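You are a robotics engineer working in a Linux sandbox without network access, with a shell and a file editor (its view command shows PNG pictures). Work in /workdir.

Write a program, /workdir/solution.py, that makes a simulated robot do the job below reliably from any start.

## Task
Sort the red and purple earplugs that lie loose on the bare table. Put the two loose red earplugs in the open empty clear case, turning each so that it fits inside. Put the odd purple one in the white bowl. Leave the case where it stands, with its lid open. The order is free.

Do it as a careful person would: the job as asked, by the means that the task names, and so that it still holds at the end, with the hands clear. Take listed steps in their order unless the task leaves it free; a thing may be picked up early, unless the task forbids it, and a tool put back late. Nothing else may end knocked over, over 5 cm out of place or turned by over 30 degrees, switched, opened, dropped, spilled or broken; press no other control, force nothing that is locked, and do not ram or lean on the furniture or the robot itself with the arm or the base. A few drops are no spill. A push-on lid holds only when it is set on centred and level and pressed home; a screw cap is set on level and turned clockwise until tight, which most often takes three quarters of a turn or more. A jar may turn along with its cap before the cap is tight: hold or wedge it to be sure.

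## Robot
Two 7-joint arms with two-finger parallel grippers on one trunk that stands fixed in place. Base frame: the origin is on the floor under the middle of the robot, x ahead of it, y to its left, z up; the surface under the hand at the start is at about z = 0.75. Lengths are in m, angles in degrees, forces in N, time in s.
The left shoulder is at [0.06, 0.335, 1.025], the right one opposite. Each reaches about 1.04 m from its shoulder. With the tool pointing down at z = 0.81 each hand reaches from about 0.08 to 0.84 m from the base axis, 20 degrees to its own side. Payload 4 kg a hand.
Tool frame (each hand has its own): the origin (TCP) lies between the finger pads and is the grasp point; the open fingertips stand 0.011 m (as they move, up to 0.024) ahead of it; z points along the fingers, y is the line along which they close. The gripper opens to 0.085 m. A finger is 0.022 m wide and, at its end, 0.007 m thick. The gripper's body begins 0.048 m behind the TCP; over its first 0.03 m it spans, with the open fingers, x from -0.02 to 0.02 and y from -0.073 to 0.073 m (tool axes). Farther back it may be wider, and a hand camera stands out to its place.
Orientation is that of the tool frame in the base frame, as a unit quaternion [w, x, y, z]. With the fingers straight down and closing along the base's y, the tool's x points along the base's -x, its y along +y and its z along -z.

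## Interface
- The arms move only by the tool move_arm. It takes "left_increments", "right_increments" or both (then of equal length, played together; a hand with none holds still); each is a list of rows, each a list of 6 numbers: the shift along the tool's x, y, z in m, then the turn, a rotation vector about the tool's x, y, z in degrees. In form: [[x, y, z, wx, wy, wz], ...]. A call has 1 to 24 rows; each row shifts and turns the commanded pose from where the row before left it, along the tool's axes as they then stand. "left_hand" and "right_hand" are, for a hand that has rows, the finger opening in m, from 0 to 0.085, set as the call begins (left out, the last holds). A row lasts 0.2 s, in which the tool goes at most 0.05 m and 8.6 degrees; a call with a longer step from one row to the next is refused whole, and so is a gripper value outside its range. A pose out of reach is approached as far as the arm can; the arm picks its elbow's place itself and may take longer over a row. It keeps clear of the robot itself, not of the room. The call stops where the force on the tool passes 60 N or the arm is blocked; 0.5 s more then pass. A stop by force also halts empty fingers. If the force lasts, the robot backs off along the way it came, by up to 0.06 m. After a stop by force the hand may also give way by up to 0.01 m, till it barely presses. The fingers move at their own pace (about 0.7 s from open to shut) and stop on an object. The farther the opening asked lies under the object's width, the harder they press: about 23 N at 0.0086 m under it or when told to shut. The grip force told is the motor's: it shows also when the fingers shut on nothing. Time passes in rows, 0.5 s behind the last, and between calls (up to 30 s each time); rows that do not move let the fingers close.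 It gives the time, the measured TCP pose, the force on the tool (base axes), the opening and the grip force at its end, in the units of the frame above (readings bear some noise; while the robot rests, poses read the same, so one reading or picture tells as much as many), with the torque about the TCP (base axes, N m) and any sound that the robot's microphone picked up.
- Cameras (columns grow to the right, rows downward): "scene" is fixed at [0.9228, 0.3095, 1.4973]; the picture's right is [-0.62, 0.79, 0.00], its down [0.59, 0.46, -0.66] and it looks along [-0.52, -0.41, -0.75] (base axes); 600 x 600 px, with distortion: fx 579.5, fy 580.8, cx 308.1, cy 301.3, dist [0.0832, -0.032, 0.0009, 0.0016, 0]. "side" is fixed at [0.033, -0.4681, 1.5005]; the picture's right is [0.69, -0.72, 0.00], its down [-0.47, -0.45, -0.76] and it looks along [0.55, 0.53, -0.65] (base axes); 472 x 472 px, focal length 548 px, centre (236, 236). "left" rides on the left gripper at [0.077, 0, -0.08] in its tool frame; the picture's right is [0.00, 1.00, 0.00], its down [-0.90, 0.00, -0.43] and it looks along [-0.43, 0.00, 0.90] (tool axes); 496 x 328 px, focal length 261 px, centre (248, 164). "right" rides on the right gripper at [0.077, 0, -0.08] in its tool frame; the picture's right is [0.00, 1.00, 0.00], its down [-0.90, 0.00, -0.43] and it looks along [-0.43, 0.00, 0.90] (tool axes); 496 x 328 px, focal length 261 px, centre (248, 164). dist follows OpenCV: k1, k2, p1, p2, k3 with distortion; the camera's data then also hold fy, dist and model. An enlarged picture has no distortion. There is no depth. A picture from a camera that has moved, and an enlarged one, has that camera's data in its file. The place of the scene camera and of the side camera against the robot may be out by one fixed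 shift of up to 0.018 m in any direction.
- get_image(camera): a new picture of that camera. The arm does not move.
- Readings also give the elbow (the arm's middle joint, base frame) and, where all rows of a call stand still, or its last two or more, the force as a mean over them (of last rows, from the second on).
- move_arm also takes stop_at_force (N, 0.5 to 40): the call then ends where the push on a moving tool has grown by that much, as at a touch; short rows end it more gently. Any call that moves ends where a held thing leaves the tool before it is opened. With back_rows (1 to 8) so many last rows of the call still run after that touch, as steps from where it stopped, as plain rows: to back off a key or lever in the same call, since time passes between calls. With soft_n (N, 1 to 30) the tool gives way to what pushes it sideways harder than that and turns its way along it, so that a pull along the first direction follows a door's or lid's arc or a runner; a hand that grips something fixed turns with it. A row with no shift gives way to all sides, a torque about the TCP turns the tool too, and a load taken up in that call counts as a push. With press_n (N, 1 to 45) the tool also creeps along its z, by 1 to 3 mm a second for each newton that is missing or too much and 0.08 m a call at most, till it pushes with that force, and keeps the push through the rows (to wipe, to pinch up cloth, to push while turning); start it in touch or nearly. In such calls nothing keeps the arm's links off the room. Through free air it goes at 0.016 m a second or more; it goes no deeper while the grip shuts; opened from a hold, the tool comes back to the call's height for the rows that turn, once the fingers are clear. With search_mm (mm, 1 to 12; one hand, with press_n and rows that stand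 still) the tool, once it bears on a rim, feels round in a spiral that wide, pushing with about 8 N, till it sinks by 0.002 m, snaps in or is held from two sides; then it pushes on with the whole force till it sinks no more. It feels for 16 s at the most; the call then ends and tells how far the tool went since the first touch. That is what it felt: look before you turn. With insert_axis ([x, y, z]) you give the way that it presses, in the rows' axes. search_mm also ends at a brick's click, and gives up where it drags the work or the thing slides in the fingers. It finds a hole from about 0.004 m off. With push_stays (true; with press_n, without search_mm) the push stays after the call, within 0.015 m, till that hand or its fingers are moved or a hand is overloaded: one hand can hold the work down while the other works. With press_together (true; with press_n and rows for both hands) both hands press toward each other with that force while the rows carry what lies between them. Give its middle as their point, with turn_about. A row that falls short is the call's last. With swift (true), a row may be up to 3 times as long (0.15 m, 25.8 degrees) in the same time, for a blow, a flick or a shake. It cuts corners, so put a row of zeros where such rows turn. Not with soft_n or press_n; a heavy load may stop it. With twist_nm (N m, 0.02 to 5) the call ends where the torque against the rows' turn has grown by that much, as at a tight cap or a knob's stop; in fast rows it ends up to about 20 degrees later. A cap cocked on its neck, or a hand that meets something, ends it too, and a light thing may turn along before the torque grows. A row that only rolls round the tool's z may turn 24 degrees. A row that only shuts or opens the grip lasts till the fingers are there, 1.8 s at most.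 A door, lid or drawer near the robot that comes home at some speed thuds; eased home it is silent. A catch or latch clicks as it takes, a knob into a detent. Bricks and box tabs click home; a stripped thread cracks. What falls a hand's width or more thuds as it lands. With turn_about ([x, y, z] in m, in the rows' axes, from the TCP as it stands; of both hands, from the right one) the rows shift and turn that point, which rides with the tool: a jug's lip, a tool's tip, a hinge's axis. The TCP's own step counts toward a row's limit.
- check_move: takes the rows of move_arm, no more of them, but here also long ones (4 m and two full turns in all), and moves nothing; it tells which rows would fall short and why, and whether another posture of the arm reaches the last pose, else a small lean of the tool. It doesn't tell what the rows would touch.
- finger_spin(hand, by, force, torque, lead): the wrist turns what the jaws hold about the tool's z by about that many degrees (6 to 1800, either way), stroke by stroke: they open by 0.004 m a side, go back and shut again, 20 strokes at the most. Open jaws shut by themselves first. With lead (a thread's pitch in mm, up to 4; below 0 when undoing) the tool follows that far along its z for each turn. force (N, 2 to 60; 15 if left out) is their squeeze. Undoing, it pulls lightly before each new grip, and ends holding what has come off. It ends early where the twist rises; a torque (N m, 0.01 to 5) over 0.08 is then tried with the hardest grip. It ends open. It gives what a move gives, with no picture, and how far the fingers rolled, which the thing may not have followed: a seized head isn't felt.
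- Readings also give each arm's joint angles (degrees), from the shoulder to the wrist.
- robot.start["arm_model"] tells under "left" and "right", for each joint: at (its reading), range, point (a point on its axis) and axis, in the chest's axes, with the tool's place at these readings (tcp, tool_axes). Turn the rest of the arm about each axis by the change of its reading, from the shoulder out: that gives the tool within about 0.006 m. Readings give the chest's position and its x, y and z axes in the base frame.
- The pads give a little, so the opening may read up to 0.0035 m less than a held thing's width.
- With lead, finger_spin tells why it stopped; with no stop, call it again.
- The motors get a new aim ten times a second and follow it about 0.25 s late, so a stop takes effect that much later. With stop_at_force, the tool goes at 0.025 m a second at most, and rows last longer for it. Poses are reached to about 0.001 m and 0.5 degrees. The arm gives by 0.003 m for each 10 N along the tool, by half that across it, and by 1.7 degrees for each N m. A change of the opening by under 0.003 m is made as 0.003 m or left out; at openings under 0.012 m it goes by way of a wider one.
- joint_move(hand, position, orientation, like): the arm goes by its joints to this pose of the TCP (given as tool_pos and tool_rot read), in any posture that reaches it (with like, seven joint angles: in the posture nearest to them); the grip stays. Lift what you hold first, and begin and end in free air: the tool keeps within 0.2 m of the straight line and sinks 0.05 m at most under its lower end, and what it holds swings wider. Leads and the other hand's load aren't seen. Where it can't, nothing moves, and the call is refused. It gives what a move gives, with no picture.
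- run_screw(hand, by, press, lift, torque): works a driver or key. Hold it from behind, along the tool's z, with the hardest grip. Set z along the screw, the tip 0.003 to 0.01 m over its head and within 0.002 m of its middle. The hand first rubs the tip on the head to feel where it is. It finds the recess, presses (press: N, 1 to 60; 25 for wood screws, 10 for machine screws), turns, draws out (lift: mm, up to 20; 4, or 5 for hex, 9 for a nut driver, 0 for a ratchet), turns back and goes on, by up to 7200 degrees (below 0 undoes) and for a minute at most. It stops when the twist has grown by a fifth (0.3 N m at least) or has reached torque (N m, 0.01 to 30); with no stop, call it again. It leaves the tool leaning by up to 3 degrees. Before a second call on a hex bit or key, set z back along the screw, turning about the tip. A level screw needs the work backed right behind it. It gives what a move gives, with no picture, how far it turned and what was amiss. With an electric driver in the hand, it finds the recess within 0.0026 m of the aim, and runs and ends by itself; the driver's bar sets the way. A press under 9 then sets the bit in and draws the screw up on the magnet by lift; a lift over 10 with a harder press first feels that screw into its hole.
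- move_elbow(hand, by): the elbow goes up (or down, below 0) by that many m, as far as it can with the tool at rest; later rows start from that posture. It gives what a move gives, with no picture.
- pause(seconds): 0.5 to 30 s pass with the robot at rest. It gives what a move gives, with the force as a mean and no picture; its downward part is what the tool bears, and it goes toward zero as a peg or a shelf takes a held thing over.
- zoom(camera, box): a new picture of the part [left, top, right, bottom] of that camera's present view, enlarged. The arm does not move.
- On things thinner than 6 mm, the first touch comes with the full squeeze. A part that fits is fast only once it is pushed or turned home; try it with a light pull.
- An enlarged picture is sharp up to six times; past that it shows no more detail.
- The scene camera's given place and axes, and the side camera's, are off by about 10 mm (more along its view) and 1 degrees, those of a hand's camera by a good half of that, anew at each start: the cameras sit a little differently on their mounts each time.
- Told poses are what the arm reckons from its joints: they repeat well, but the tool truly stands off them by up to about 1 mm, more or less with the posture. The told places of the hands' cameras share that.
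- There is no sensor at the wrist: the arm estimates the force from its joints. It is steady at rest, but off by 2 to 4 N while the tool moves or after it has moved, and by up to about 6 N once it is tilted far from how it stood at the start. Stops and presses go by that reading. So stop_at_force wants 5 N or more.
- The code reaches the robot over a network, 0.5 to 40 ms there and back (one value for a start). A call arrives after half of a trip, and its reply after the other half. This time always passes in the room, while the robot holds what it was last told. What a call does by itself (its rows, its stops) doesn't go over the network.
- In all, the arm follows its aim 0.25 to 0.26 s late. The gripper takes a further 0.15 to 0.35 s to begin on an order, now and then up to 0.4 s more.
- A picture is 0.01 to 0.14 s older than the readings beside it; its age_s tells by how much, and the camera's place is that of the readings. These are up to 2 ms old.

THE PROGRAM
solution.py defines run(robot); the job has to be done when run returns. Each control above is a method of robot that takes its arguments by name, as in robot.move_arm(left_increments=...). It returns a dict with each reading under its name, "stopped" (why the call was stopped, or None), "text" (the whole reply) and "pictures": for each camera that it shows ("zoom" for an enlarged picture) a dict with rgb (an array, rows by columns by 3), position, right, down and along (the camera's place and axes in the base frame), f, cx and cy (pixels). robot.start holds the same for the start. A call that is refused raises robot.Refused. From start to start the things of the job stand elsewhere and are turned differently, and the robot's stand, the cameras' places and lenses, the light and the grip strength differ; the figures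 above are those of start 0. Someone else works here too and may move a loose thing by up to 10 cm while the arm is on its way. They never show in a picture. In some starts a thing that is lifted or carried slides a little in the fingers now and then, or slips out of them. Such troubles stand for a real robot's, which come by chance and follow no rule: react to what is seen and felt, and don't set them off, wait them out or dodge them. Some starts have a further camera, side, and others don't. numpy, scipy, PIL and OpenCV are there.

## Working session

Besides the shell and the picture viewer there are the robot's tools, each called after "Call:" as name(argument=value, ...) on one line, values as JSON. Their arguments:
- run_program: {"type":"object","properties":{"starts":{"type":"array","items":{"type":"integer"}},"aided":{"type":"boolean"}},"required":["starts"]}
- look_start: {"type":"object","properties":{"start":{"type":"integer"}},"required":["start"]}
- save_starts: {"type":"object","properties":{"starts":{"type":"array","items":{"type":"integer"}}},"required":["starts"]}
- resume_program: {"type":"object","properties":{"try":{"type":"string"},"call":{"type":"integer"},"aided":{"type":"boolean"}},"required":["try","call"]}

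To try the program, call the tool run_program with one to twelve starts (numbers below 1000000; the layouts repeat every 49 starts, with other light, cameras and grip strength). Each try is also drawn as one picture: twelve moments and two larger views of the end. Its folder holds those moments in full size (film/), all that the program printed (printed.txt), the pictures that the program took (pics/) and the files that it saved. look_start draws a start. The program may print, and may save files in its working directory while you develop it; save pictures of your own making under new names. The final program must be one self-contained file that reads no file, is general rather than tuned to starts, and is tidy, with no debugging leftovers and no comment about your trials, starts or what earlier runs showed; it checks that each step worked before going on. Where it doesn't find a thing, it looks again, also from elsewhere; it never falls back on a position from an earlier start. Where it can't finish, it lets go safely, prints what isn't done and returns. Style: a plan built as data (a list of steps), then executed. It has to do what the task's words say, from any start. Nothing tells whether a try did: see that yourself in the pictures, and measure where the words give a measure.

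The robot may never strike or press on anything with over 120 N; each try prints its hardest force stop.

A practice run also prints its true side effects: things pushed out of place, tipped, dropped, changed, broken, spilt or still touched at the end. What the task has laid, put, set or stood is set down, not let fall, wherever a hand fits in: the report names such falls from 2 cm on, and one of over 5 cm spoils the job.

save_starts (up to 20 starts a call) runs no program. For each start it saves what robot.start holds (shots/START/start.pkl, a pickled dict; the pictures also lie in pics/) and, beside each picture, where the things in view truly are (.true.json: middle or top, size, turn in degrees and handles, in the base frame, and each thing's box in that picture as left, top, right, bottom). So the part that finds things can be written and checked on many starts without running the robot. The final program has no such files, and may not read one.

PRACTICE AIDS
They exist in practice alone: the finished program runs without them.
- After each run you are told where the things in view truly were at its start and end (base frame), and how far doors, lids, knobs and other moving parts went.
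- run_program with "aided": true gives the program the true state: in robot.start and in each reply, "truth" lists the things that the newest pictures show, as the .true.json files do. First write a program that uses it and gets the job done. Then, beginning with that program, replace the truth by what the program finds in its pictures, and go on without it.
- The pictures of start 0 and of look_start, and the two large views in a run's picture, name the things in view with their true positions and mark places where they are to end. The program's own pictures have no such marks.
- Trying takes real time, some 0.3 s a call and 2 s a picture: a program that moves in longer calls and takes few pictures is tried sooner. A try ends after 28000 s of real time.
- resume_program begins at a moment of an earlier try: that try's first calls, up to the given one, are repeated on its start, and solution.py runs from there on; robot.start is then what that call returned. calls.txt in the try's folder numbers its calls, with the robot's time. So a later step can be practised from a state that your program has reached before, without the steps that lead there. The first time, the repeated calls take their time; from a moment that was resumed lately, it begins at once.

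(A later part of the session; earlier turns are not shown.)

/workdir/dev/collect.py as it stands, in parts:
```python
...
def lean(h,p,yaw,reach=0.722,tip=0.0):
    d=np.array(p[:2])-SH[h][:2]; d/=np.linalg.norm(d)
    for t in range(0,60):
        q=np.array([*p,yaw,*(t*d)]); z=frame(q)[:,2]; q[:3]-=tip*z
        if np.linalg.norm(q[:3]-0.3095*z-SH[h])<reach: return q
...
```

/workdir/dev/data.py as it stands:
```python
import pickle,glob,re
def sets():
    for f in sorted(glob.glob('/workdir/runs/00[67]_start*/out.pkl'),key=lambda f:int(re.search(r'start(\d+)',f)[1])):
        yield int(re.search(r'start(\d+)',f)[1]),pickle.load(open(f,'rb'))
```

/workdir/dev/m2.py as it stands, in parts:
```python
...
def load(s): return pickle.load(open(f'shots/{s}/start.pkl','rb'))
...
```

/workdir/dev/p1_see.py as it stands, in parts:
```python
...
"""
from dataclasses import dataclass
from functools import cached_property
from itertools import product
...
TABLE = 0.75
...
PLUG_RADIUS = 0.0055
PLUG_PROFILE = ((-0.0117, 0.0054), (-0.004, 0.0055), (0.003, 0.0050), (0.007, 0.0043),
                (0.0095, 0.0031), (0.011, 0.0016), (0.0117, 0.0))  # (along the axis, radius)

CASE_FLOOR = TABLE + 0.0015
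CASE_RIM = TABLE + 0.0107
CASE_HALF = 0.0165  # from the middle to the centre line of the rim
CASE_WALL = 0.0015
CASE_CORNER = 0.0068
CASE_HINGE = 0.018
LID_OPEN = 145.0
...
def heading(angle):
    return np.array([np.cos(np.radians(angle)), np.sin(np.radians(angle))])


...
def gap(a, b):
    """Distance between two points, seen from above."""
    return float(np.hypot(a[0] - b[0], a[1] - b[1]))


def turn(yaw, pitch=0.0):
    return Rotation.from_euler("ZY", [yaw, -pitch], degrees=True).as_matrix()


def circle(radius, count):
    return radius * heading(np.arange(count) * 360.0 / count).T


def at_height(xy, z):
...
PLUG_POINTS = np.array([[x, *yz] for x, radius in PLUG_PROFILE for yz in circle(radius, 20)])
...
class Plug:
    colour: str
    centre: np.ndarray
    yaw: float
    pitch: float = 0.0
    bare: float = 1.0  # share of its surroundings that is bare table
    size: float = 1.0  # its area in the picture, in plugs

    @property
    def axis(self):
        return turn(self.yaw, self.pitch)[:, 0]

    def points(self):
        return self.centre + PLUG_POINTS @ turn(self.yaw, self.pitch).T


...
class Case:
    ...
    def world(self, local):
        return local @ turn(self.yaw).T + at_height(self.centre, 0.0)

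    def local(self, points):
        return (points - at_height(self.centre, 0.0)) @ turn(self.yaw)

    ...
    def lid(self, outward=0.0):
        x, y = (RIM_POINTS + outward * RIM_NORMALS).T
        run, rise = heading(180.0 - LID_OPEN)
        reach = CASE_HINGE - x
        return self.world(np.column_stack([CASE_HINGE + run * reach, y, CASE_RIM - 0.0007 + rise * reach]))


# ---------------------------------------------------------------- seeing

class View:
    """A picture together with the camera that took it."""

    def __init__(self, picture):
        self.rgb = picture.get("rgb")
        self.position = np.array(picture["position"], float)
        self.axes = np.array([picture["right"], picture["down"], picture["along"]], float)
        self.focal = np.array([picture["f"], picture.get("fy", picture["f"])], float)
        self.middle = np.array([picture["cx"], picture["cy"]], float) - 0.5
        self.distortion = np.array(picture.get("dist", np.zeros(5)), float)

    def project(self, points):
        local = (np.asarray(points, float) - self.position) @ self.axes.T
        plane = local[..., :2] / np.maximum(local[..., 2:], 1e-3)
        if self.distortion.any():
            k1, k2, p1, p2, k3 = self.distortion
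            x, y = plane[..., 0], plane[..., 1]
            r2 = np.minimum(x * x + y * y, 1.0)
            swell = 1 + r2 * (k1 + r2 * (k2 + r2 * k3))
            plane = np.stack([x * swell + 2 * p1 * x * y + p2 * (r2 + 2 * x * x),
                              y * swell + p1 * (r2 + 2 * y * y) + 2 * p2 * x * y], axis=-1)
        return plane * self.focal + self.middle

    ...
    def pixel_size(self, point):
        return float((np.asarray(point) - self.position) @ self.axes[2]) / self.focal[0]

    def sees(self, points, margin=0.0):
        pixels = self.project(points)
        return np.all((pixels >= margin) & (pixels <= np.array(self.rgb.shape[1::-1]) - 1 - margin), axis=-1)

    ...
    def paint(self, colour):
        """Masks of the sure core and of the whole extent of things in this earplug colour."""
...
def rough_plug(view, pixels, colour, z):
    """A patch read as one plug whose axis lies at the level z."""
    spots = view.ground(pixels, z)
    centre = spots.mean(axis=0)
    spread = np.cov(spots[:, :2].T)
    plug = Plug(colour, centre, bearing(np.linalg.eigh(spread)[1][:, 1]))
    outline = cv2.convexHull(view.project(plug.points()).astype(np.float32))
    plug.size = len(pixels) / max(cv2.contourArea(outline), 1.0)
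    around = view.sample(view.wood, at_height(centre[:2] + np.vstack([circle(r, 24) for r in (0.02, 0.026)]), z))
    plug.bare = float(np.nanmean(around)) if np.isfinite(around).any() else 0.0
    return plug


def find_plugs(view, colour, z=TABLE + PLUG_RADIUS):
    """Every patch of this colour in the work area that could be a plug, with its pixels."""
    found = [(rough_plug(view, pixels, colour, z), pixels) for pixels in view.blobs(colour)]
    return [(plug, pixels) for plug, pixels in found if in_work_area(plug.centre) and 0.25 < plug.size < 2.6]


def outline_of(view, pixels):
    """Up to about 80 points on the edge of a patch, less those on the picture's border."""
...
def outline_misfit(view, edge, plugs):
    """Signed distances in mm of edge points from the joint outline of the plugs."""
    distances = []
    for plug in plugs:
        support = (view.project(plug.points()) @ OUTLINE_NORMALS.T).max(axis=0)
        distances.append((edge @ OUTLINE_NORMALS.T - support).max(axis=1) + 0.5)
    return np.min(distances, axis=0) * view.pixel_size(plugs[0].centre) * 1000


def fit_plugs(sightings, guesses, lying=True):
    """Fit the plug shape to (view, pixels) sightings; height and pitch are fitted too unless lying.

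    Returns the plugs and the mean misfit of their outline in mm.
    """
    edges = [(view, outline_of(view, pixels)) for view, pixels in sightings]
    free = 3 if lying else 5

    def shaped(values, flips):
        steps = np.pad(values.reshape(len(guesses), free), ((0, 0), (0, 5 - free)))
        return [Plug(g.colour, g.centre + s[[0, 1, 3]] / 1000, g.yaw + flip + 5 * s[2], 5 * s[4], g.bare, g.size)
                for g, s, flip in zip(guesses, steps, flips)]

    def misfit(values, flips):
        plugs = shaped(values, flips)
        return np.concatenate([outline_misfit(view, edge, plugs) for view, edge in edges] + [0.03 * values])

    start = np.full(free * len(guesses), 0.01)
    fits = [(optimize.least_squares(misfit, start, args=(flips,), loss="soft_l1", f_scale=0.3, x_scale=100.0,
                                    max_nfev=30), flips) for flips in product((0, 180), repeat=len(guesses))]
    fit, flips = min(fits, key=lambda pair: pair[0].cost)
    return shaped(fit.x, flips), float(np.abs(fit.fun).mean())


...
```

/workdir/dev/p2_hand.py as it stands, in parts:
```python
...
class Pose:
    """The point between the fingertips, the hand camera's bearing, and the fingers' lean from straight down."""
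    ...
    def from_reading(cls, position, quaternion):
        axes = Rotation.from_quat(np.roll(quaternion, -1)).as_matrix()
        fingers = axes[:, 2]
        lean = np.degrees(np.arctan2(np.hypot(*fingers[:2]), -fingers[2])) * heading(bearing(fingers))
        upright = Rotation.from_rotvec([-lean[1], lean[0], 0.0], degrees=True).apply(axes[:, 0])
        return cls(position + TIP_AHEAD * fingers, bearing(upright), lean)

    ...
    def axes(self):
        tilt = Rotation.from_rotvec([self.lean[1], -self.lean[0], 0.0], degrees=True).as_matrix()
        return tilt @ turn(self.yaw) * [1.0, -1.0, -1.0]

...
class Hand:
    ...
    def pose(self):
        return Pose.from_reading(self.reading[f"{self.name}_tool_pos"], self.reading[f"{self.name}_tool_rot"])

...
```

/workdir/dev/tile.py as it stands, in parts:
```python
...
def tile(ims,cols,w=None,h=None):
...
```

Call:
run_program(starts=[1,5,7,18,21,27], aided=true)

```text
start 1: the program ran to its end; ended at 82 s after 52 calls; force stops 0; side effects: none; picture: runs/008_start1/film.png
truly, at the start (base frame, m): earplug middle [0.484, -0.015, 0.755], turned -128.0 degrees; spare case middle [0.799, 0.084, 0.755], turned 11.0 degrees; earplug middle [0.69, 0.376, 0.755], turned -70.0 degrees; earplug middle [0.686, 0.163, 0.755], turned 28.0 degrees; bowl middle [0.5, -0.172, 0.773], turned -48.0 degrees; sorting tray middle [0.58, 0.33, 0.761], turned -88.0 degrees; case lid middle [0.694, -0.063, 0.784], turned to -0.0 degrees (shut 0.0, open 170.0); case lid middle [0.695, -0.1, 0.784], turned to -0.0 degrees (shut 0.0, open 170.0); earplug middle [0.689, -0.102, 0.775], turned -79.0 degrees; earplug middle [0.694, -0.07, 0.775], turned 3.0 degrees; earplug middle [0.693, -0.056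, 0.775], turned -177.0 degrees; earplug case middle [0.694, -0.063, 0.773], turned -90.0 degrees; earplug case middle [0.696, -0.1, 0.773], turned -172.0 degrees; earplug middle [0.702, -0.099, 0.775], turned 101.0 degrees; earplug middle [0.755, 0.341, 0.76]; case lid middle [0.694, -0.059, 0.766], turned to -0.0 degrees (shut 0.0, open 170.0)
truly, at the end (base frame, m): earplug middle [0.484, -0.015, 0.755], turned -128.0 degrees; spare case middle [0.799, 0.084, 0.755], turned 11.0 degrees; earplug middle [0.69, 0.376, 0.755], turned -70.0 degrees; earplug middle [0.686, 0.163, 0.755], turned 28.0 degrees; bowl middle [0.5, -0.172, 0.773], turned -48.0 degrees; jar lid middle [0.63, -0.4, 0.859], turned 180.0 degrees; knobbed jar middle [0.63, -0.4, 0.8], turned 180.0 degrees; spare zip bag middle [0.577, 0.603, 0.751]; sorting tray middle [0.58, 0.33, 0.761], turned -88.0 degrees
truly, parts that move: case lid turns from 0 (shut) to 170 (open) degrees: -0 at the start, -0 to -0 on the way, -0 at the end; case lid turns from 0 (shut) to 170 (open) degrees: -0 at the start, -0 to -0 on the way, -0 at the end; case lid turns from 0 (shut) to 170 (open) degrees: -0 at the start, -0 to -0 on the way, -0 at the end

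start 5: the program ran to its end; ended at 80 s after 52 calls; force stops 0; side effects: none; picture: runs/008_start5/film.png
truly, at the start (base frame, m): earplug middle [0.527, -0.141, 0.755], turned -26.0 degrees; spare case middle [0.769, 0.077, 0.755], turned 47.0 degrees; earplug middle [0.538, 0.147, 0.755], turned -56.0 degrees; earplug middle [0.532, 0.336, 0.755], turned 39.0 degrees; bowl middle [0.664, 0.039, 0.773], turned 2.0 degrees; sorting tray middle [0.63, 0.28, 0.761], turned -88.0 degrees; spare zip bag middle [0.627, 0.553, 0.751]; kitchen scale tare button middle [0.779, 0.495, 0.769], slid to -0.0 (shut 0.0, open 0.002); earplug middle [0.805, 0.291, 0.76]; earplug middle [0.816, 0.336, 0.76]; case lid middle [0.744, -0.113, 0.784], turned to -0.0 degrees (shut 0.0, open 170.0); earplug middle [0.743, -0.106, 0.775], turned -177.0 degrees; earplug middle [0.744, -0.12, 0.775], turned 3.0 degrees; case lid middle [0.745, -0.15, 0.784], turned to -0.0 degrees (shut 0.0, open 170.0); earplug middle [0.739, -0.152, 0.775], turned -79.0 degrees; earplug case middle [0.744, -0.113, 0.773], turned -90.0 degrees
truly, at the end (base frame, m): earplug middle [0.527, -0.141, 0.755], turned -26.0 degrees; spare case middle [0.769, 0.077, 0.755], turned 47.0 degrees; earplug middle [0.538, 0.147, 0.755], turned -56.0 degrees; earplug middle [0.532, 0.336, 0.755], turned 39.0 degrees; bowl middle [0.664, 0.039, 0.773], turned 2.0 degrees; jar lid middle [0.68, -0.45, 0.859], turned 180.0 degrees; spare zip bag middle [0.627, 0.553, 0.751]; knobbed jar middle [0.68, -0.45, 0.8], turned 180.0 degrees; sorting tray middle [0.63, 0.28, 0.761], turned -88.0 degrees
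truly, parts that move: kitchen scale tare button slides from 0 (shut) to 2 (open) mm: -0 at the start, -0 to -0 on the way, -0 at the end; case lid turns from 0 (shut) to 170 (open) degrees: -0 at the start, -0 to -0 on the way, -0 at the end; case lid turns from 0 (shut) to 170 (open) degrees: -0 at the start, -0 to -0 on the way, -0 at the end; case lid turns from 0 (shut) to 170 (open) degrees: -0 at the start, -0 to -0 on the way, -0 at the end; case lid turns from 0 (shut) to 170 (open) degrees: 145.3 at the start, 145.3 to 145.3 on the way, 145.3 at the end; case lid turns from 0 (shut) to 170 (open) degrees: -0 at the start, -0 to -0 on the way, -0 at the end; case lid turns from 0 (shut) to 170 (open) degrees: -0 at the start, -0 to -0 on the way, -0 at the end

start 7: the program crashed; ended at 80 s after 53 calls; force stops 0; side effects: none; picture: runs/008_start7/film.png
truly, at the start (base frame, m): earplug middle [0.804, -0.044, 0.755], turned 78.0 degrees; spare case middle [0.676, -0.046, 0.755], turned -110.0 degrees; earplug middle [0.845, 0.165, 0.755], turned -143.0 degrees; earplug middle [0.538, 0.353, 0.755], turned 170.0 degrees; bowl middle [0.562, -0.083, 0.773], turned 115.0 degrees; sorting tray middle [0.63, 0.28, 0.761], turned -88.0 degrees; case lid middle [0.745, -0.15, 0.784], turned to -0.0 degrees (shut 0.0, open 170.0); earplug middle [0.739, -0.152, 0.775], turned -79.0 degrees; case lid middle [0.744, -0.113, 0.784], turned to -0.0 degrees (shut 0.0, open 170.0); earplug middle [0.744, -0.12, 0.775], turned 3.0 degrees; case lid middle [0.709, -0.059, 0.767], turned to 145.3 degrees (shut 0.0, open 170.0); earplug case middle [0.745, -0.15, 0.773], turned -172.0 degrees; earplug middle [0.743, -0.106, 0.775], turned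 -177.0 degrees; earplug middle [0.752, -0.149, 0.775], turned 101.0 degrees; earplug case middle [0.744, -0.113, 0.773], turned -90.0 degrees; case lid middle [0.745, -0.146, 0.766], turned to -0.0 degrees (shut 0.0, open 170.0)
truly, at the end (base frame, m): earplug middle [0.804, -0.044, 0.755], turned 78.0 degrees; spare case middle [0.676, -0.046, 0.755], turned -110.0 degrees; earplug middle [0.845, 0.165, 0.755], turned -143.0 degrees; earplug middle [0.538, 0.353, 0.755], turned 170.0 degrees; bowl middle [0.562, -0.083, 0.773], turned 115.0 degrees; case lid middle [0.78, -0.112, 0.784], turned to -0.0 degrees (shut 0.0, open 170.0); earplug middle [0.778, -0.105, 0.775], turned -171.0 degrees; case lid middle [0.744, -0.113, 0.784], turned to -0.0 degrees (shut 0.0, open 170.0); earplug middle [0.781, -0.118, 0.775], turned 9.0 degrees; earplug case middle [0.78, -0.112, 0.773], turned 96.0 degrees; earplug middle [0.743, -0.106, 0.775], turned -177.0 degrees; case lid middle [0.78, -0.108, 0.766], turned to -0.0 degrees (shut 0.0, open 170.0); earplug middle [0.744, -0.12, 0.775], turned 3.0 degrees; earplug case middle [0.744, -0.113, 0.773], turned -90.0 degrees; case lid middle [0.782, -0.15, 0.784], turned to -0.0 degrees (shut 0.0, open 170.0); case lid middle [0.744, -0.109, 0.766], turned to -0.0 degrees (shut 0.0, open 170.0)
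truly, parts that move: case lid turns from 0 (shut) to 170 (open) degrees: -0 at the start, -0 to -0 on the way, -0 at the end; case lid turns from 0 (shut) to 170 (open) degrees: -0 at the start, -0 to -0 on the way, -0 at the end; case lid turns from 0 (shut) to 170 (open) degrees: 145.3 at the start, 145.3 to 145.3 on the way, 145.3 at the end; case lid turns from 0 (shut) to 170 (open) degrees: -0 at the start, -0 to -0 on the way, -0 at the end; case lid turns from 0 (shut) to 170 (open) degrees: -0 at the start, -0 to -0 on the way, -0 at the end; kitchen scale tare button slides from 0 (shut) to 2 (open) mm: -0 at the start, -0 to -0 on the way, -0 at the end; case lid turns from 0 (shut) to 170 (open) degrees: -0 at the start, -0 to -0 on the way, -0 at the end; case lid turns from 0 (shut) to 170 (open) degrees: -0 at the start, -0 to -0 on the way, -0 at the end
Traceback (most recent call last):
  File "solution.py", line 531, in run
    h.move(h.pose.at_least(1.0)); h.park()
    ~~~~~~^^^^^^^^^^^^^^^^^^^^^^
  File "solution.py", line 492, in move
    raise Setback(f"the {self.name} hand fell {1000 * miss:.0f} mm short")
<run_path>.Setback: the right hand fell 96 mm short

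start 18: the program ran to its end; ended at 81 s after 52 calls; force stops 0; side effects: none; picture: runs/008_start18/film.png
truly, at the start (base frame, m): earplug middle [0.474, -0.105, 0.755], turned 97.0 degrees; spare case middle [0.755, -0.093, 0.755], turned -69.0 degrees; earplug middle [0.674, 0.294, 0.755], turned -14.0 degrees; earplug middle [0.741, 0.087, 0.755], turned 40.0 degrees; bowl middle [0.542, -0.234, 0.773], turned -57.0 degrees; case lid middle [0.695, -0.2, 0.784], turned to -0.0 degrees (shut 0.0, open 170.0); case lid middle [0.694, -0.163, 0.784], turned to -0.0 degrees (shut 0.0, open 170.0); earplug middle [0.689, -0.202, 0.775], turned -79.0 degrees; earplug middle [0.694, -0.17, 0.775], turned 3.0 degrees; earplug middle [0.693, -0.156, 0.775], turned -177.0 degrees; earplug case middle [0.695, -0.2, 0.773], turned -172.0 degrees; earplug middle [0.702, -0.199, 0.775], turned 101.0 degrees; earplug case middle [0.694, -0.163, 0.773], turned -90.0 degrees; case lid middle [0.695, -0.196, 0.766], turned to -0.0 degrees (shut 0.0, open 170.0); case lid middle [0.694, -0.159, 0.766], turned to -0.0 degrees (shut 0.0, open 170.0); case lid middle [0.697, -0.237, 0.766], turned to -0.0 degrees (shut 0.0, open 170.0)
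truly, at the end (base frame, m): earplug middle [0.474, -0.105, 0.755], turned 97.0 degrees; spare case middle [0.755, -0.093, 0.755], turned -69.0 degrees; earplug middle [0.674, 0.294, 0.755], turned -14.0 degrees; earplug middle [0.741, 0.087, 0.755], turned 40.0 degrees; bowl middle [0.542, -0.234, 0.773], turned -57.0 degrees; jar lid middle [0.63, -0.5, 0.859], turned 180.0 degrees; spare zip bag middle [0.577, 0.503, 0.751]; knobbed jar middle [0.63, -0.5, 0.8], turned 180.0 degrees; sorting tray middle [0.58, 0.23, 0.761], turned -88.0 degrees; kitchen scale tare button middle [0.729, 0.445, 0.769], slid to -0.0 (shut 0.0, open 0.002)
truly, parts that move: case lid turns from 0 (shut) to 170 (open) degrees: -0 at the start, -0 to -0 on the way, -0 at the end; case lid turns from 0 (shut) to 170 (open) degrees: -0 at the start, -0 to -0 on the way, -0 at the end; case lid turns from 0 (shut) to 170 (open) degrees: -0 at the start, -0 to -0 on the way, -0 at the end; case lid turns from 0 (shut) to 170 (open) degrees: -0 at the start, -0 to -0 on the way, -0 at the end; case lid turns from 0 (shut) to 170 (open) degrees: -0 at the start, -0 to -0 on the way, -0 at the end; kitchen scale tare button slides from 0 (shut) to 2 (open) mm: -0 at the start, -0 to -0 on the way, -0 at the end

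start 21: the program crashed; ended at 81 s after 53 calls; force stops 0; side effects: none; picture: runs/008_start21/film.png
truly, at the start (base frame, m): earplug middle [0.875, 0.006, 0.755], turned -109.0 degrees; spare case middle [0.689, -0.043, 0.755], turned 41.0 degrees; earplug middle [0.667, 0.351, 0.755], turned -75.0 degrees; earplug middle [0.676, 0.262, 0.755], turned -21.0 degrees; bowl middle [0.509, -0.264, 0.773], turned 116.0 degrees; sorting tray middle [0.58, 0.28, 0.761], turned -88.0 degrees; earplug middle [0.755, 0.291, 0.76]; case lid middle [0.694, -0.113, 0.784], turned to -0.0 degrees (shut 0.0, open 170.0); case lid middle [0.695, -0.15, 0.784], turned to -0.0 degrees (shut 0.0, open 170.0); earplug middle [0.764, 0.245, 0.76]; earplug middle [0.689, -0.152, 0.775], turned -79.0 degrees; earplug middle [0.694, -0.12, 0.775], turned 3.0 degrees; earplug middle [0.693, -0.106, 0.775], turned -177.0 degrees; case lid middle [0.666, -0.016, 0.767], turned to 145.3 degrees (shut 0.0, open 170.0); earplug case middle [0.694, -0.113, 0.773], turned -90.0 degrees; earplug middle [0.766, 0.336, 0.76]
truly, at the end (base frame, m): earplug middle [0.875, 0.006, 0.755], turned -109.0 degrees; spare case middle [0.689, -0.043, 0.755], turned 41.0 degrees; earplug middle [0.667, 0.351, 0.755], turned -75.0 degrees; earplug middle [0.676, 0.262, 0.755], turned -21.0 degrees; bowl middle [0.509, -0.264, 0.773], turned 116.0 degrees; sorting tray middle [0.58, 0.28, 0.761], turned -88.0 degrees; earplug middle [0.764, 0.245, 0.76]; earplug middle [0.755, 0.291, 0.76]; sorting tray middle [0.78, 0.28, 0.761], turned -93.0 degrees; earplug middle [0.766, 0.336, 0.76]; earplug middle [0.799, 0.274, 0.76]; earplug middle [0.806, 0.231, 0.76]; earplug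 middle [0.804, 0.326, 0.76]; kitchen scale tare button middle [0.729, 0.495, 0.769], slid to -0.0 (shut 0.0, open 0.002); case lid middle [0.666, -0.016, 0.767], turned to 145.3 degrees (shut 0.0, open 170.0); spare zip bag middle [0.577, 0.553, 0.751]
truly, parts that move: case lid turns from 0 (shut) to 170 (open) degrees: -0 at the start, -0 to -0 on the way, -0 at the end; case lid turns from 0 (shut) to 170 (open) degrees: -0 at the start, -0 to -0 on the way, -0 at the end; case lid turns from 0 (shut) to 170 (open) degrees: 145.3 at the start, 145.3 to 145.3 on the way, 145.3 at the end; kitchen scale tare button slides from 0 (shut) to 2 (open) mm: -0 at the start, -0 to -0 on the way, -0 at the end; case lid turns from 0 (shut) to 170 (open) degrees: 145.3 at the start, 145.3 to 145.3 on the way, 145.3 at the end
Traceback (most recent call last):
  File "solution.py", line 531, in run
    h.move(h.pose.at_least(1.0)); h.park()
    ~~~~~~^^^^^^^^^^^^^^^^^^^^^^
  File "solution.py", line 492, in move
    raise Setback(f"the {self.name} hand fell {1000 * miss:.0f} mm short")
<run_path>.Setback: the right hand fell 85 mm short

start 27: the program ran to its end; ended at 77 s after 52 calls; force stops 0; side effects: none; picture: runs/008_start27/film.png
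truly, at the start (base frame, m): earplug middle [0.483, -0.194, 0.755], turned -100.0 degrees; spare case middle [0.817, 0.027, 0.755], turned -117.0 degrees; earplug middle [0.6, 0.108, 0.755], turned 22.0 degrees; earplug middle [0.672, 0.082, 0.755], turned -167.0 degrees; bowl middle [0.478, -0.017, 0.773], turned -65.0 degrees; sorting tray middle [0.58, 0.23, 0.761], turned -88.0 degrees; earplug middle [0.755, 0.241, 0.76]; earplug middle [0.764, 0.196, 0.76]; earplug middle [0.766, 0.286, 0.76]; sorting tray middle [0.78, 0.23, 0.761], turned -93.0 degrees; case lid middle [0.694, -0.163, 0.784], turned to -0.0 degrees (shut 0.0, open 170.0); case lid middle [0.696, -0.2, 0.784], turned to -0.0 degrees (shut 0.0, open 170.0); earplug middle [0.799, 0.225, 0.76]; earplug middle [0.689, -0.202, 0.775], turned -79.0 degrees; earplug middle [0.694, -0.169, 0.775], turned 3.0 degrees; spare zip bag middle [0.577, 0.503, 0.751]
truly, at the end (base frame, m): earplug middle [0.483, -0.194, 0.755], turned -100.0 degrees; spare case middle [0.817, 0.027, 0.755], turned -117.0 degrees; earplug middle [0.6, 0.108, 0.755], turned 22.0 degrees; earplug middle [0.672, 0.082, 0.755], turned -167.0 degrees; bowl middle [0.478, -0.017, 0.773], turned -65.0 degrees; jar lid middle [0.63, -0.5, 0.859], turned 180.0 degrees; spare zip bag middle [0.577, 0.503, 0.751]; knobbed jar middle [0.63, -0.5, 0.8], turned 180.0 degrees; sorting tray middle [0.58, 0.23, 0.761], turned -88.0 degrees; kitchen scale tare button middle [0.729, 0.445, 0.769], slid to -0.0 (shut 0.0, open 0.002)
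truly, parts that move: case lid turns from 0 (shut) to 170 (open) degrees: -0 at the start, -0 to -0 on the way, -0 at the end; case lid turns from 0 (shut) to 170 (open) degrees: -0 at the start, -0 to -0 on the way, -0 at the end; case lid turns from 0 (shut) to 170 (open) degrees: -0 at the start, -0 to -0 on the way, -0 at the end; kitchen scale tare button slides from 0 (shut) to 2 (open) mm: -0 at the start, -0 to -0 on the way, -0 at the end; case lid turns from 0 (shut) to 170 (open) degrees: -0 at the start, -0 to 145.3 on the way, 145.3 at the end; case lid turns from 0 (shut) to 170 (open) degrees: 145.3 at the start, 145.3 to 145.3 on the way, 145.3 at the end; case lid turns from 0 (shut) to 170 (open) degrees: -0 at the start, -0 to -0 on the way, -0 at the end; case lid turns from 0 (shut) to 170 (open) degrees: -0 at the start, -0 to -0 on the way, -0 at the end
```

```bash
cd /workdir && cat dev/p1_see.py dev/p2_hand.py > dev/lib.py && cat > dev/t7.py <<'E'
import sys,pickle,glob; sys.path.insert(0,'dev')
from lib import *
np.set_printoptions(suppress=True,precision=1,linewidth=200)
def corrected(V,m):
    import copy
    W=copy.copy(V); W.position=V.position+V.axes.T@(m[:3]/1000); W.axes=Rotation.from_rotvec(m[3:6],degrees=True).as_matrix()@V.axes; W.focal=V.focal*(1+m[6]/100); return W
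for f in sorted(glob.glob('runs/008_*/cal.pkl')):
    D=pickle.load(open(f,'rb'))
    for h in('left','right'):
        obs=[]
        for v in D:
            if v['hand']!=h: continue
            V=View(v['pic']); P=np.array(v['thing']['centre'])
            c=[x for col in('red','purple') for x in find_plugs(V,col)]
            if not c: print('none'); continue
            p,px=min(c,key=lambda x:gap(x[0].centre,P))
            if not V.sees(p.points(),2).all(): print('cut'); continue
            st=v['state']; pose=Pose.from_reading(st[h+'_tool_pos'],st[h+'_tool_rot'])
            V2=View(dict(v['pic'],position=pose.tcp+pose.axes@[0.077,0,-0.08],right=pose.axes@[0,1,0],down=pose.axes@[-0.9028,0,-0.43],along=pose.axes@[-0.43,0,0.9028]))
            g=Pose(*v['goal'])
            V3=View(dict(v['pic'],position=g.tcp+g.axes@[0.077,0,-0.08],right=g.axes@[0,1,0],down=g.axes@[-0.9028,0,-0.43],along=g.axes@[-0.43,0,0.9028]))
            obs.append((V,V2,V3,px.mean(0),p.size,(pose.tip-g.tip)*1000))
        Pc=P-0.001*np.array([*heading(v['thing']['yaw']),0])
        for k in (0,1):
          for fw in (10,0.01):
            def res(x):
                Q=np.array([Pc[0]+x[7]/1000,Pc[1]+x[8]/1000,0.7553])
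                r=[(corrected(o[k],x).project(Q)-o[3])*o[k].pixel_size(Q)*1000 for o in obs]
                return np.concatenate(r+[x[:3]*0.01,x[3:6]*0.05,[x[6]*fw]])
            s=optimize.least_squares(res,np.zeros(9))
            print(f[5:17],h[0],k,'rms %.2f'%np.sqrt((s.fun[:-7]**2).mean()),s.x[:3],s.x[3:6],s.x[6:7],'P',s.x[7:])
        print('   sizes',np.array([o[4] for o in obs]).round(2).tolist(),'miss',np.array([np.linalg.norm(o[5]) for o in obs]))
E
python3 dev/t7.py
```

```text
cut
008_start1/c l 0 rms 0.20 [-5.2  3.9 -5. ] [-0.1 -0.2 -0.1] [-0.] P [-0.3  0.1]
008_start1/c l 0 rms 0.19 [-5.2  3.5 -3.3] [ 0.  -0.2 -0.1] [-0.9] P [-0.3  0.1]
008_start1/c l 1 rms 0.21 [-5.2  3.8 -5.1] [-0.1 -0.3 -0.1] [-0.] P [0.5 0.4]
008_start1/c l 1 rms 0.21 [-5.2  3.5 -3.8] [ 0.  -0.2 -0.1] [-0.7] P [0.4 0.4]
   sizes [1.15, 1.09, 1.09, 1.11, 1.1, 1.15, 1.1, 1.12, 1.13, 1.09] miss [3.1 1.2 1.1 1.3 0.9 1.  0.7 0.7 0.3 0.5]
none
008_start1/c r 0 rms 0.22 [3.4 7.1 9. ] [ 0.3 -0.3  0.2] [-0.] P [-0.4  0.3]
008_start1/c r 0 rms 0.21 [ 3.3  6.5 11.3] [ 0.5 -0.3  0.2] [-1.4] P [-0.4  0.3]
008_start1/c r 1 rms 0.20 [3.2 7.4 9.2] [ 0.3 -0.4  0.3] [-0.] P [ 0.1 -0.1]
008_start1/c r 1 rms 0.20 [3.2 7.2 9.7] [ 0.3 -0.4  0.3] [-0.3] P [ 0.1 -0.1]
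   sizes [1.23, 1.24, 1.24, 1.28, 1.23, 1.28, 1.27, 1.27, 1.24, 1.26] miss [2.2 1.4 0.9 0.3 0.3 0.8 0.7 0.9 1.  1.5]
cut
008_start18/ l 0 rms 0.18 [ 0.9 -3.5 13.4] [ 0.1  0.6 -0.4] [-0.] P [-0.5 -0.4]
008_start18/ l 0 rms 0.18 [ 0.9 -3.6 13.9] [ 0.1  0.6 -0.4] [-0.3] P [-0.5 -0.4]
008_start18/ l 1 rms 0.14 [ 0.4 -3.8 13.4] [ 0.3  0.5 -0.4] [-0.] P [-0.1 -0.5]
008_start18/ l 1 rms 0.13 [ 0.4 -4.1 14.7] [ 0.4  0.5 -0.4] [-0.8] P [-0.1 -0.5]
   sizes [1.32, 1.42, 1.4, 1.31, 1.39, 1.33, 1.28, 1.34, 1.33, 1.46] miss [2.8 0.3 0.9 0.5 0.8 0.6 0.6 0.2 0.5 1.2]
cut
008_start18/ r 0 rms 0.19 [-2.5 -4.7 15.4] [-0.2  0.1  0.8] [0.] P [-0.  -0.2]
008_start18/ r 0 rms 0.19 [-2.5 -4.6 15.3] [-0.2  0.1  0.8] [0.1] P [-0.  -0.2]
008_start18/ r 1 rms 0.18 [-2.9 -5.2 15.2] [ 0.  -0.1  0.8] [0.] P [-0.2 -0.4]
008_start18/ r 1 rms 0.18 [-2.9 -4.9 14. ] [-0.1 -0.1  0.8] [0.7] P [-0.2 -0.4]
   sizes [1.34, 1.47, 1.45, 1.42, 1.44, 1.39, 1.38, 1.4, 1.36, 1.52] miss [1.6 1.1 0.6 1.  1.1 1.4 1.4 0.7 0.6 0.5]
cut
008_start27/ l 0 rms 0.09 [ 6.4 -3.7 -7.1] [ 0.4  0.3 -0.3] [-0.] P [-1.2 -0.9]
008_start27/ l 0 rms 0.07 [ 6.4 -4.3 -4.3] [ 0.6  0.2 -0.3] [-1.5] P [-1.2 -0.9]
008_start27/ l 1 rms 0.13 [ 6.8 -4.  -6.7] [ 0.5  0.3 -0.3] [-0.] P [-0.4 -1.7]
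008_start27/ l 1 rms 0.12 [ 6.8 -4.1 -6.1] [ 0.5  0.3 -0.3] [-0.3] P [-0.5 -1.7]
   sizes [1.17, 1.12, 1.09, 1.05, 1.12, 1.12, 1.05, 1.09, 1.15, 1.1] miss [1.6 1.7 0.5 0.4 1.3 0.5 0.5 0.9 0.4 0.4]
008_start27/ r 0 rms 0.16 [ -5.9   3.7 -14.1] [ 0.9 -0.3  0.4] [-0.] P [0.5 0.9]
008_start27/ r 0 rms 0.14 [ -5.9   2.9 -11.1] [ 1.2 -0.3  0.4] [-1.6] P [0.4 0.9]
008_start27/ r 1 rms 0.19 [ -5.2   3.4 -14.3] [ 1.  -0.1  0.3] [-0.] P [0.2 0.1]
008_start27/ r 1 rms 0.17 [ -5.2   2.6 -11.6] [ 1.3 -0.1  0.3] [-1.6] P [0.1 0.1]
   sizes [1.14, 1.0, 1.0, 1.02, 1.02, 1.06, 1.01, 1.02, 1.02, 1.11, 0.98] miss [0.9 0.7 1.3 1.3 1.8 1.7 1.5 0.9 0.3 0.8 0.9]
cut
008_start5/c l 0 rms 0.16 [ 0.9  1.1 15.3] [-0.1 -0.4 -0.2] [0.] P [-0.2  0.4]
008_start5/c l 0 rms 0.16 [ 0.9  1.1 15.1] [-0.1 -0.4 -0.2] [0.2] P [-0.2  0.4]
008_start5/c l 1 rms 0.17 [ 0.9  1.4 15.4] [-0.2 -0.4 -0.2] [0.] P [-0.2 -0.4]
008_start5/c l 1 rms 0.17 [ 0.9  1.5 15. ] [-0.2 -0.4 -0.2] [0.2] P [-0.2 -0.4]
   sizes [1.35, 1.42, 1.41, 1.32, 1.37, 1.4, 1.35, 1.37, 1.37, 1.45] miss [1.3 0.8 0.5 1.1 0.8 0.5 1.2 0.7 0.7 1.1]
cut
008_start5/c r 0 rms 0.14 [-0.7 -0.5  6.1] [-0.   0.1  0.4] [0.] P [ 1.1 -0.5]
008_start5/c r 0 rms 0.14 [-0.7 -0.2  5.2] [-0.1  0.1  0.4] [0.5] P [ 1.1 -0.5]
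008_start5/c r 1 rms 0.15 [-0.9 -0.4  6.1] [0.  0.1 0.4] [0.] P [ 0.4 -0.5]
008_start5/c r 1 rms 0.14 [-0.9  0.1  3.9] [-0.2  0.1  0.4] [1.3] P [ 0.4 -0.5]
   sizes [1.28, 1.29, 1.25, 1.23, 1.27, 1.28, 1.23, 1.29, 1.27, 1.3] miss [1.5 1.3 0.8 0.3 0.5 0.7 0.2 0.7 1.  0.7]
```

```bash
cd /workdir
cat > dev/t8.py <<'E'
import sys,pickle,glob,copy; sys.path.insert(0,'dev')
from lib import *; from tile import *
import lib
np.set_printoptions(suppress=True,precision=2,linewidth=200)
def corrected(V,m):
    W=copy.copy(V); W.position=V.position+V.axes.T@(m[:3]/1000); W.axes=Rotation.from_rotvec(m[3:6],degrees=True).as_matrix()@V.axes; return W
ims=[];sets=[]
for f in sorted(glob.glob('runs/008_*/cal.pkl')):
    D=pickle.load(open(f,'rb'))
    for h in('left','right'):
        obs=[]
        for v in D:
            if v['hand']!=h: continue
            V=View(v['pic']); P=np.array(v['thing']['centre'])
            c=[x for col in('red','purple') for x in find_plugs(V,col)]
            if not c: continue
            p,px=min(c,key=lambda x:gap(x[0].centre,P))
            if not V.sees(p.points(),2).all(): continue
            obs.append((V,px,p.colour))
        def res(x):
            Q=np.array([P[0]+x[6]/1000,P[1]+x[7]/1000,0.7553])
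            return np.concatenate([(corrected(o[0],x).project(Q)-o[1].mean(0))*o[0].pixel_size(Q)*1000 for o in obs]+[x[:3]*0.01,x[3:6]*0.05])
        x=optimize.least_squares(res,np.zeros(8)).x
        S=[(corrected(o[0],x),outline_of(o[0],o[1])) for o in obs]
        sets.append((S,P,v['thing']['yaw'],obs[0][2]))
        V=S[-1][0]; c=V.project(P).astype(int); im=gam(V.rgb[...,::-1].copy(),0.6); im=cv2.resize(im,None,fx=3,fy=3,interpolation=cv2.INTER_CUBIC)
        for e in S[-1][1]: cv2.circle(im,tuple((e*3+1).astype(int)),1,(255,255,255),-1)
        c=c*3; ims.append(im[max(0,c[1]-200):c[1]+200,c[0]-200:c[0]+200])
cv2.imwrite('dev/a.png',tile(ims,4,400,400))
xs=np.array([-0.012,-0.004,0.003,0.007,0.0095,0.011,0.012])
for S,P,yaw,col in sets:
    def res(x):
        r=x[5:12]/1000; X=xs.copy(); X[0]-=x[12]/1000; X[1:]+=x[12]/1000*np.array([0,0,1,1,1,1])
        lib.PLUG_POINTS=np.array([[a,*yz] for a,b in zip(X,r) for yz in circle(b,20)])
        p=Plug('r',P+x[:3]/1000,yaw+x[3],x[4])
        return np.concatenate([outline_misfit(V,e,[p]) for V,e in S]+[[0.3*(x[11]-0.5)]])
    s=optimize.least_squares(res,np.r_[np.zeros(5),5.5,5.5,5,4.5,3,2,0.5,0],loss='soft_l1',f_scale=0.3)
    print(col[0],s.x[:5],s.x[5:12],s.x[12:],np.abs(s.fun).mean().round(3))
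E
python3 dev/t8.py
```

```text
r [-0.57 -0.31  0.74 -0.56 -1.95] [ 5.89  6.01  5.61  5.2   3.27  3.39 -0.31] [0.03] 0.167
r [-0.64 -0.14  0.75 -0.51 -3.32] [5.9  6.03 5.6  5.21 3.82 3.48 1.02] [-0.05] 0.142
r [-0.62  0.08  0.28 -0.45  0.36] [ 5.94  6.1   4.88  5.13  1.51  3.23 -0.43] [-0.17] 0.245
r [-0.11  0.29  0.27 -0.31  0.57] [ 6.    6.08  4.84  5.22  3.3   3.3  -0.82] [-0.23] 0.186
r [-0.59 -0.86 -0.19 30.08  1.28] [11.08  8.06 10.1  12.96  5.37  1.69 -0.13] [-6.96] 0.776
r [ 0.39  0.68  0.48 -0.65  0.03] [ 5.94  6.19  5.85  5.45 -2.14  3.8   1.16] [-0.12] 0.194
p [ -0.94   0.84  -0.28 -24.17  -3.7 ] [ 5.56 11.52 12.25 -6.77 -7.96  2.44 -3.45] [-6.28] 0.687
r [ 1.32 -0.69  0.05 -0.06 -0.55] [6.05 5.94 5.7  5.2  4.38 3.23 0.82] [-0.08] 0.159
```

View /workdir/dev/a.png

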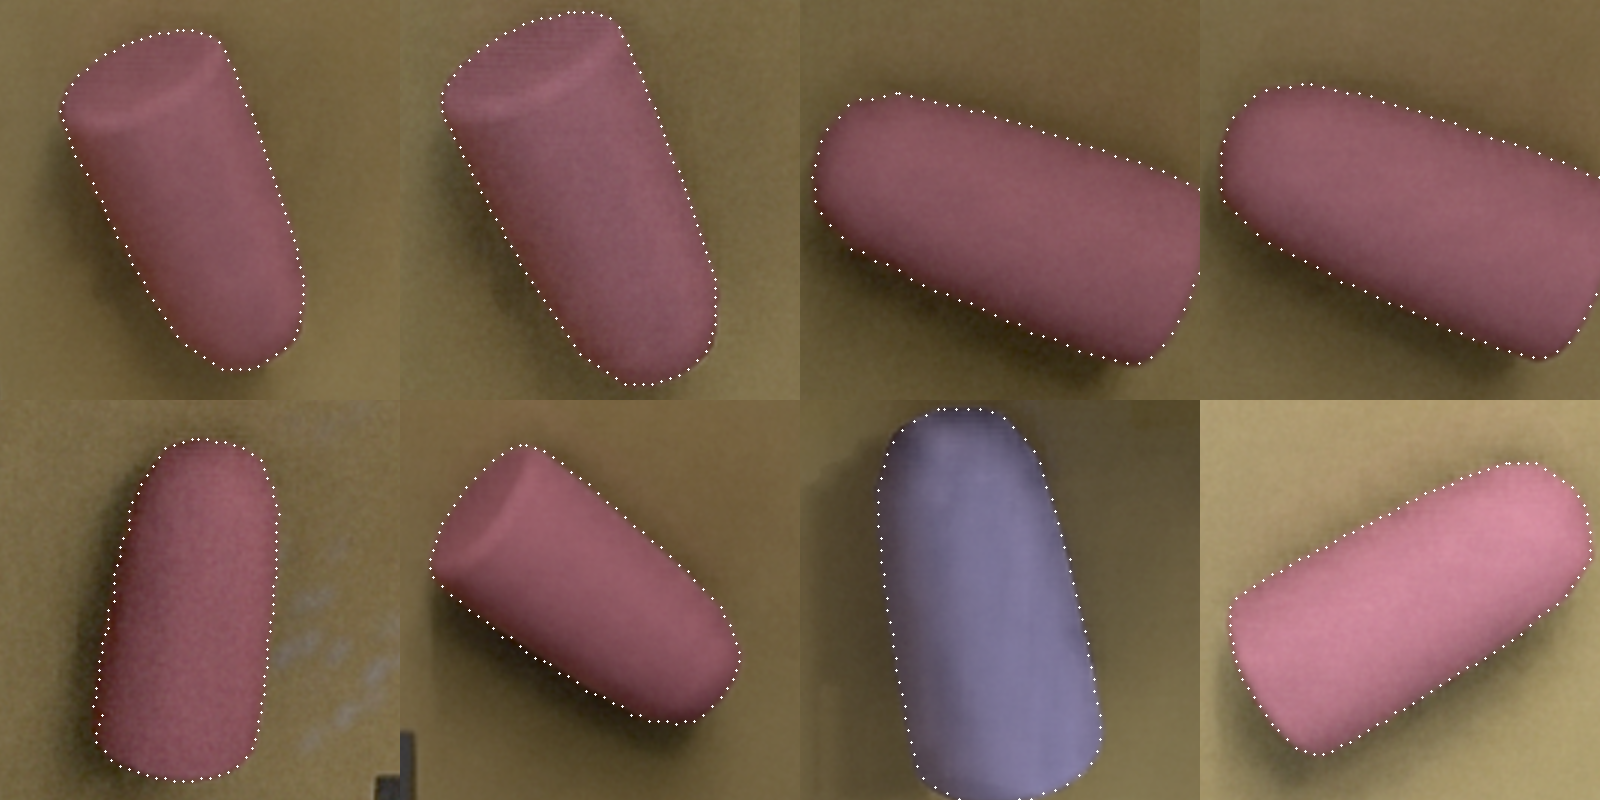

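```bash
cd /workdir && cat > dev/t9.py <<'E'
import sys; sys.path.insert(0,'dev')
from data import *; from lib import *; from tile import *
T=[];F=[];ims=[]
for s,d in sets():
    P=[np.array(t['centre']) for t in d['truth'] if t['name']=='earplug' and t['centre'][2]<0.7565]
    for v in d['views']:
        if 'hand' not in v: continue
        V=View(v['pic']); r,b=V.chroma
        for col in('red','purple'):
            for p,px in find_plugs(V,col):
                u,w=np.median(r[px[:,1],px[:,0]]),np.median(b[px[:,1],px[:,0]])
                true=min(gap(p.centre,q) for q in P)<0.03
                (T if true else F).append((col,s,v['tag'][-5:],round(float(u),2),round(float(w),2),round(p.size,2),round(p.bare,2),p.centre[:2].round(2).tolist()))
                if not true: c=px.mean(0).astype(int); ims.append(gam(V.rgb[max(0,c[1]-40):c[1]+40,max(0,c[0]-40):c[0]+40,::-1]))
for col in('red','purple'):
    a=np.array([t[3:7] for t in T if t[0]==col]); print(col,len(a)); print(np.percentile(a,[0,2,10,50,90,100],axis=0).round(2))
for f in F: print(f)
if ims: cv2.imwrite('dev/a.png',tile(ims,8,200,200))
E
python3 dev/t9.py
```

```text
red 97
[[ 0.55 -0.04  0.33  0.58]
 [ 0.57  0.05  0.39  0.78]
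 [ 0.59  0.08  1.02  0.98]
 [ 0.69  0.14  1.19  1.  ]
 [ 0.75  0.2   1.33  1.  ]
 [ 0.77  0.25  1.47  1.  ]]
purple 51
[[0.   0.23 0.46 0.  ]
 [0.   0.33 0.66 0.31]
 [0.01 0.36 1.04 0.59]
 [0.07 0.41 1.2  1.  ]
 [0.14 0.47 1.37 1.  ]
 [0.18 0.53 1.49 1.  ]]
('purple', 14, '_wide', 0.19, 0.21, 0.84, 0.0, [0.74, -0.19])
('purple', 21, '_wide', 0.07, 0.22, 1.14, 0.08, [0.74, -0.2])
('purple', 21, '_wide', 0.14, 0.2, 2.45, 0.0, [0.73, -0.18])
('purple', 21, '_wide', -0.05, 0.28, 0.31, 0.0, [0.44, -0.18])
```

```bash
cd /workdir && python3 - <<'E'
import re
s=open('dev/p1_see.py').read()
s=s.replace('''from dataclasses import dataclass
''','''from copy import copy
from dataclasses import dataclass, field, replace
''')
s=s.replace('''PLUG_PROFILE = ((-0.0117, 0.0054), (-0.004, 0.0055), (0.003, 0.0050), (0.007, 0.0043),
                (0.0095, 0.0031), (0.011, 0.0016), (0.0117, 0.0))  # (along the axis, radius)
''','''PLUG_LEVEL = TABLE + PLUG_RADIUS
PLUG_PROFILE = ((-0.0116, 0.0055), (-0.004, 0.0055), (0.003, 0.0052), (0.007, 0.0047),
                (0.0095, 0.0037), (0.011, 0.0025), (0.0116, 0.0008))  # (along the axis, radius)
OUTLINE_BLUR = 0.45  # mm by which a patch of colour spreads beyond the thing
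''')
s=s.replace('''def turn(yaw, pitch=0.0):
    return Rotation.from_euler("ZY", [yaw, -pitch], degrees=True).as_matrix()
''','''def turn(yaw, pitch=0.0):
    (cy, sy), (cp, sp) = heading(yaw), heading(pitch)
    return np.array([[cy * cp, -sy, -cy * sp], [sy * cp, cy, -sy * sp], [sp, 0.0, cp]])


def elevation(direction):
    return float(np.degrees(np.arctan2(direction[2], np.hypot(direction[0], direction[1]))))
''')
s=s.replace('''    size: float = 1.0  # its area in the picture, in plugs

    @property
    def axis(self):
        return turn(self.yaw, self.pitch)[:, 0]

    def points(self):
        return self.centre + PLUG_POINTS @ turn(self.yaw, self.pitch).T
''','''    vivid: float = 1.0  # share of it that shows the full colour
    size: float = 1.0  # its area in the picture, in plugs

    @property
    def axis(self):
        return turn(self.yaw, self.pitch)[:, 0]

    @property
    def doubt(self):
        """0 for a plain plug on the bare table; over 2 for a scrap of colour or one wrapped in plastic."""
        return (max(0.0, 1 - self.bare / 0.4) + 4 * max(0.0, 0.65 - self.vivid)
                + 3 * max(0.0, abs(np.log(self.size / 1.1)) - 0.25))

    def points(self):
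        return self.centre + PLUG_POINTS @ turn(self.yaw, self.pitch).T

    def spine(self):
        """Points on the axis, along the thick part."""
        return self.centre + np.linspace(-0.010, 0.007, 12)[:, None] * self.axis

    def top(self, points, margin):
        """Height of the plug under each point; 0 beside it."""
        spine = self.spine()
        beside = np.linalg.norm(points[:, None, :2] - spine[:, :2], axis=2)
        return np.where(beside < PLUG_RADIUS + margin, spine[:, 2] + PLUG_RADIUS, 0.0).max(axis=1)
''')
s=s.replace('''        return self.world(np.column_stack([CASE_HINGE + run * reach, y, CASE_RIM - 0.0007 + rise * reach]))
''','''        return self.world(np.column_stack([CASE_HINGE + run * reach, y, CASE_RIM - 0.0007 + rise * reach]))

    def room(self, points):
        """Distance of each point from the wall's inner face, seen from above; below 0 beyond it."""
        beyond = np.abs(self.local(points)[:, :2]) - (CASE_HALF - CASE_CORNER)
        from_core = np.linalg.norm(np.maximum(beyond, 0.0), axis=1) + np.minimum(beyond.max(axis=1), 0.0)
        return CASE_CORNER - CASE_WALL / 2 - from_core

    def top(self, points, margin):
        """Height of the floor, the rim or the lid under each point; 0 beside the case."""
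        room = self.room(points)
        box = np.select([room > margin, room > -CASE_WALL - margin], [CASE_FLOOR, CASE_RIM], 0.0)
        x, y, _ = self.local(points).T
        run, rise = heading(180.0 - LID_OPEN)
        out = x - CASE_HINGE + margin
        over_lid = (out > 0) & (out < 2 * (CASE_HINGE * run + margin)) & (np.abs(y) < CASE_HINGE + margin)
        return np.where(over_lid, CASE_RIM + out * rise / run, box)

    def holds(self, plug):
        """Whether the plug lies flat on the floor of the case."""
        points = plug.points()
        return self.room(points).min() > -0.0015 and points[:, 2].max() < CASE_FLOOR + 2 * PLUG_RADIUS + 0.003
''')
s=s.replace('''    def project(self, points):
''','''    def placed(self, position, axes):
        view = copy(self)
        view.position, view.axes = position, axes
        return view

    def project(self, points):
''')
s=s.replace('''    plug.bare = float(np.nanmean(around)) if np.isfinite(around).any() else 0.0
''','''    plug.bare = float(np.nanmean(around)) if np.isfinite(around).any() else 0.0
    plug.vivid = float(view.paint(colour)[0][pixels[:, 1], pixels[:, 0]].mean())
''')
s=s.replace("def find_plugs(view, colour, z=TABLE + PLUG_RADIUS):","def find_plugs(view, colour, z=PLUG_LEVEL):")
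s=s.replace('''    return np.min(distances, axis=0) * view.pixel_size(plugs[0].centre) * 1000
''','''    return np.min(distances, axis=0) * view.pixel_size(plugs[0].centre) * 1000 - OUTLINE_BLUR
''')
s=s.replace('''        return [Plug(g.colour, g.centre + s[[0, 1, 3]] / 1000, g.yaw + flip + 5 * s[2], 5 * s[4], g.bare, g.size)
                for g, s, flip in zip(guesses, steps, flips)]
''','''        return [replace(g, centre=g.centre + s[[0, 1, 3]] / 1000, yaw=g.yaw + flip + 5 * s[2],
                        pitch=(-g.pitch if flip else g.pitch) + 5 * s[4])
                for g, s, flip in zip(guesses, steps, flips)]
''')
s=s.replace("height and pitch are fitted too unless lying.","height and pitch stay as guessed if lying.")
open('dev/p1_see.py','w').write(s)
E
grep -n "def paint" -A14 dev/p1_see.py
```

```text
237:    def paint(self, colour):
238-        """Masks of the sure core and of the whole extent of things in this earplug colour."""
239-        red, blue = self.chroma
240-        if colour == "red":
241-            tint = red + 0.35 * blue
242-            core, extent = (tint > 0.52) & (blue > -0.15), (tint > 0.36) & (blue > -0.6)
243-        else:
244-            tint = blue + 0.9 * red
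245-            core = (tint > 0.3) & (blue > 0.26) & (red < 0.3) & (red > -0.15)
246-            extent = (tint > 0.15) & (blue > -0.2) & (red < 0.45) & (red > -0.15)
247-        lit = self.smooth.max(axis=2)
248-        return core & (lit > 14), extent & (lit > 6)
249-
250-    def blobs(self, colour):
251-        """Pixel lists of the connected patches in this colour."""
```

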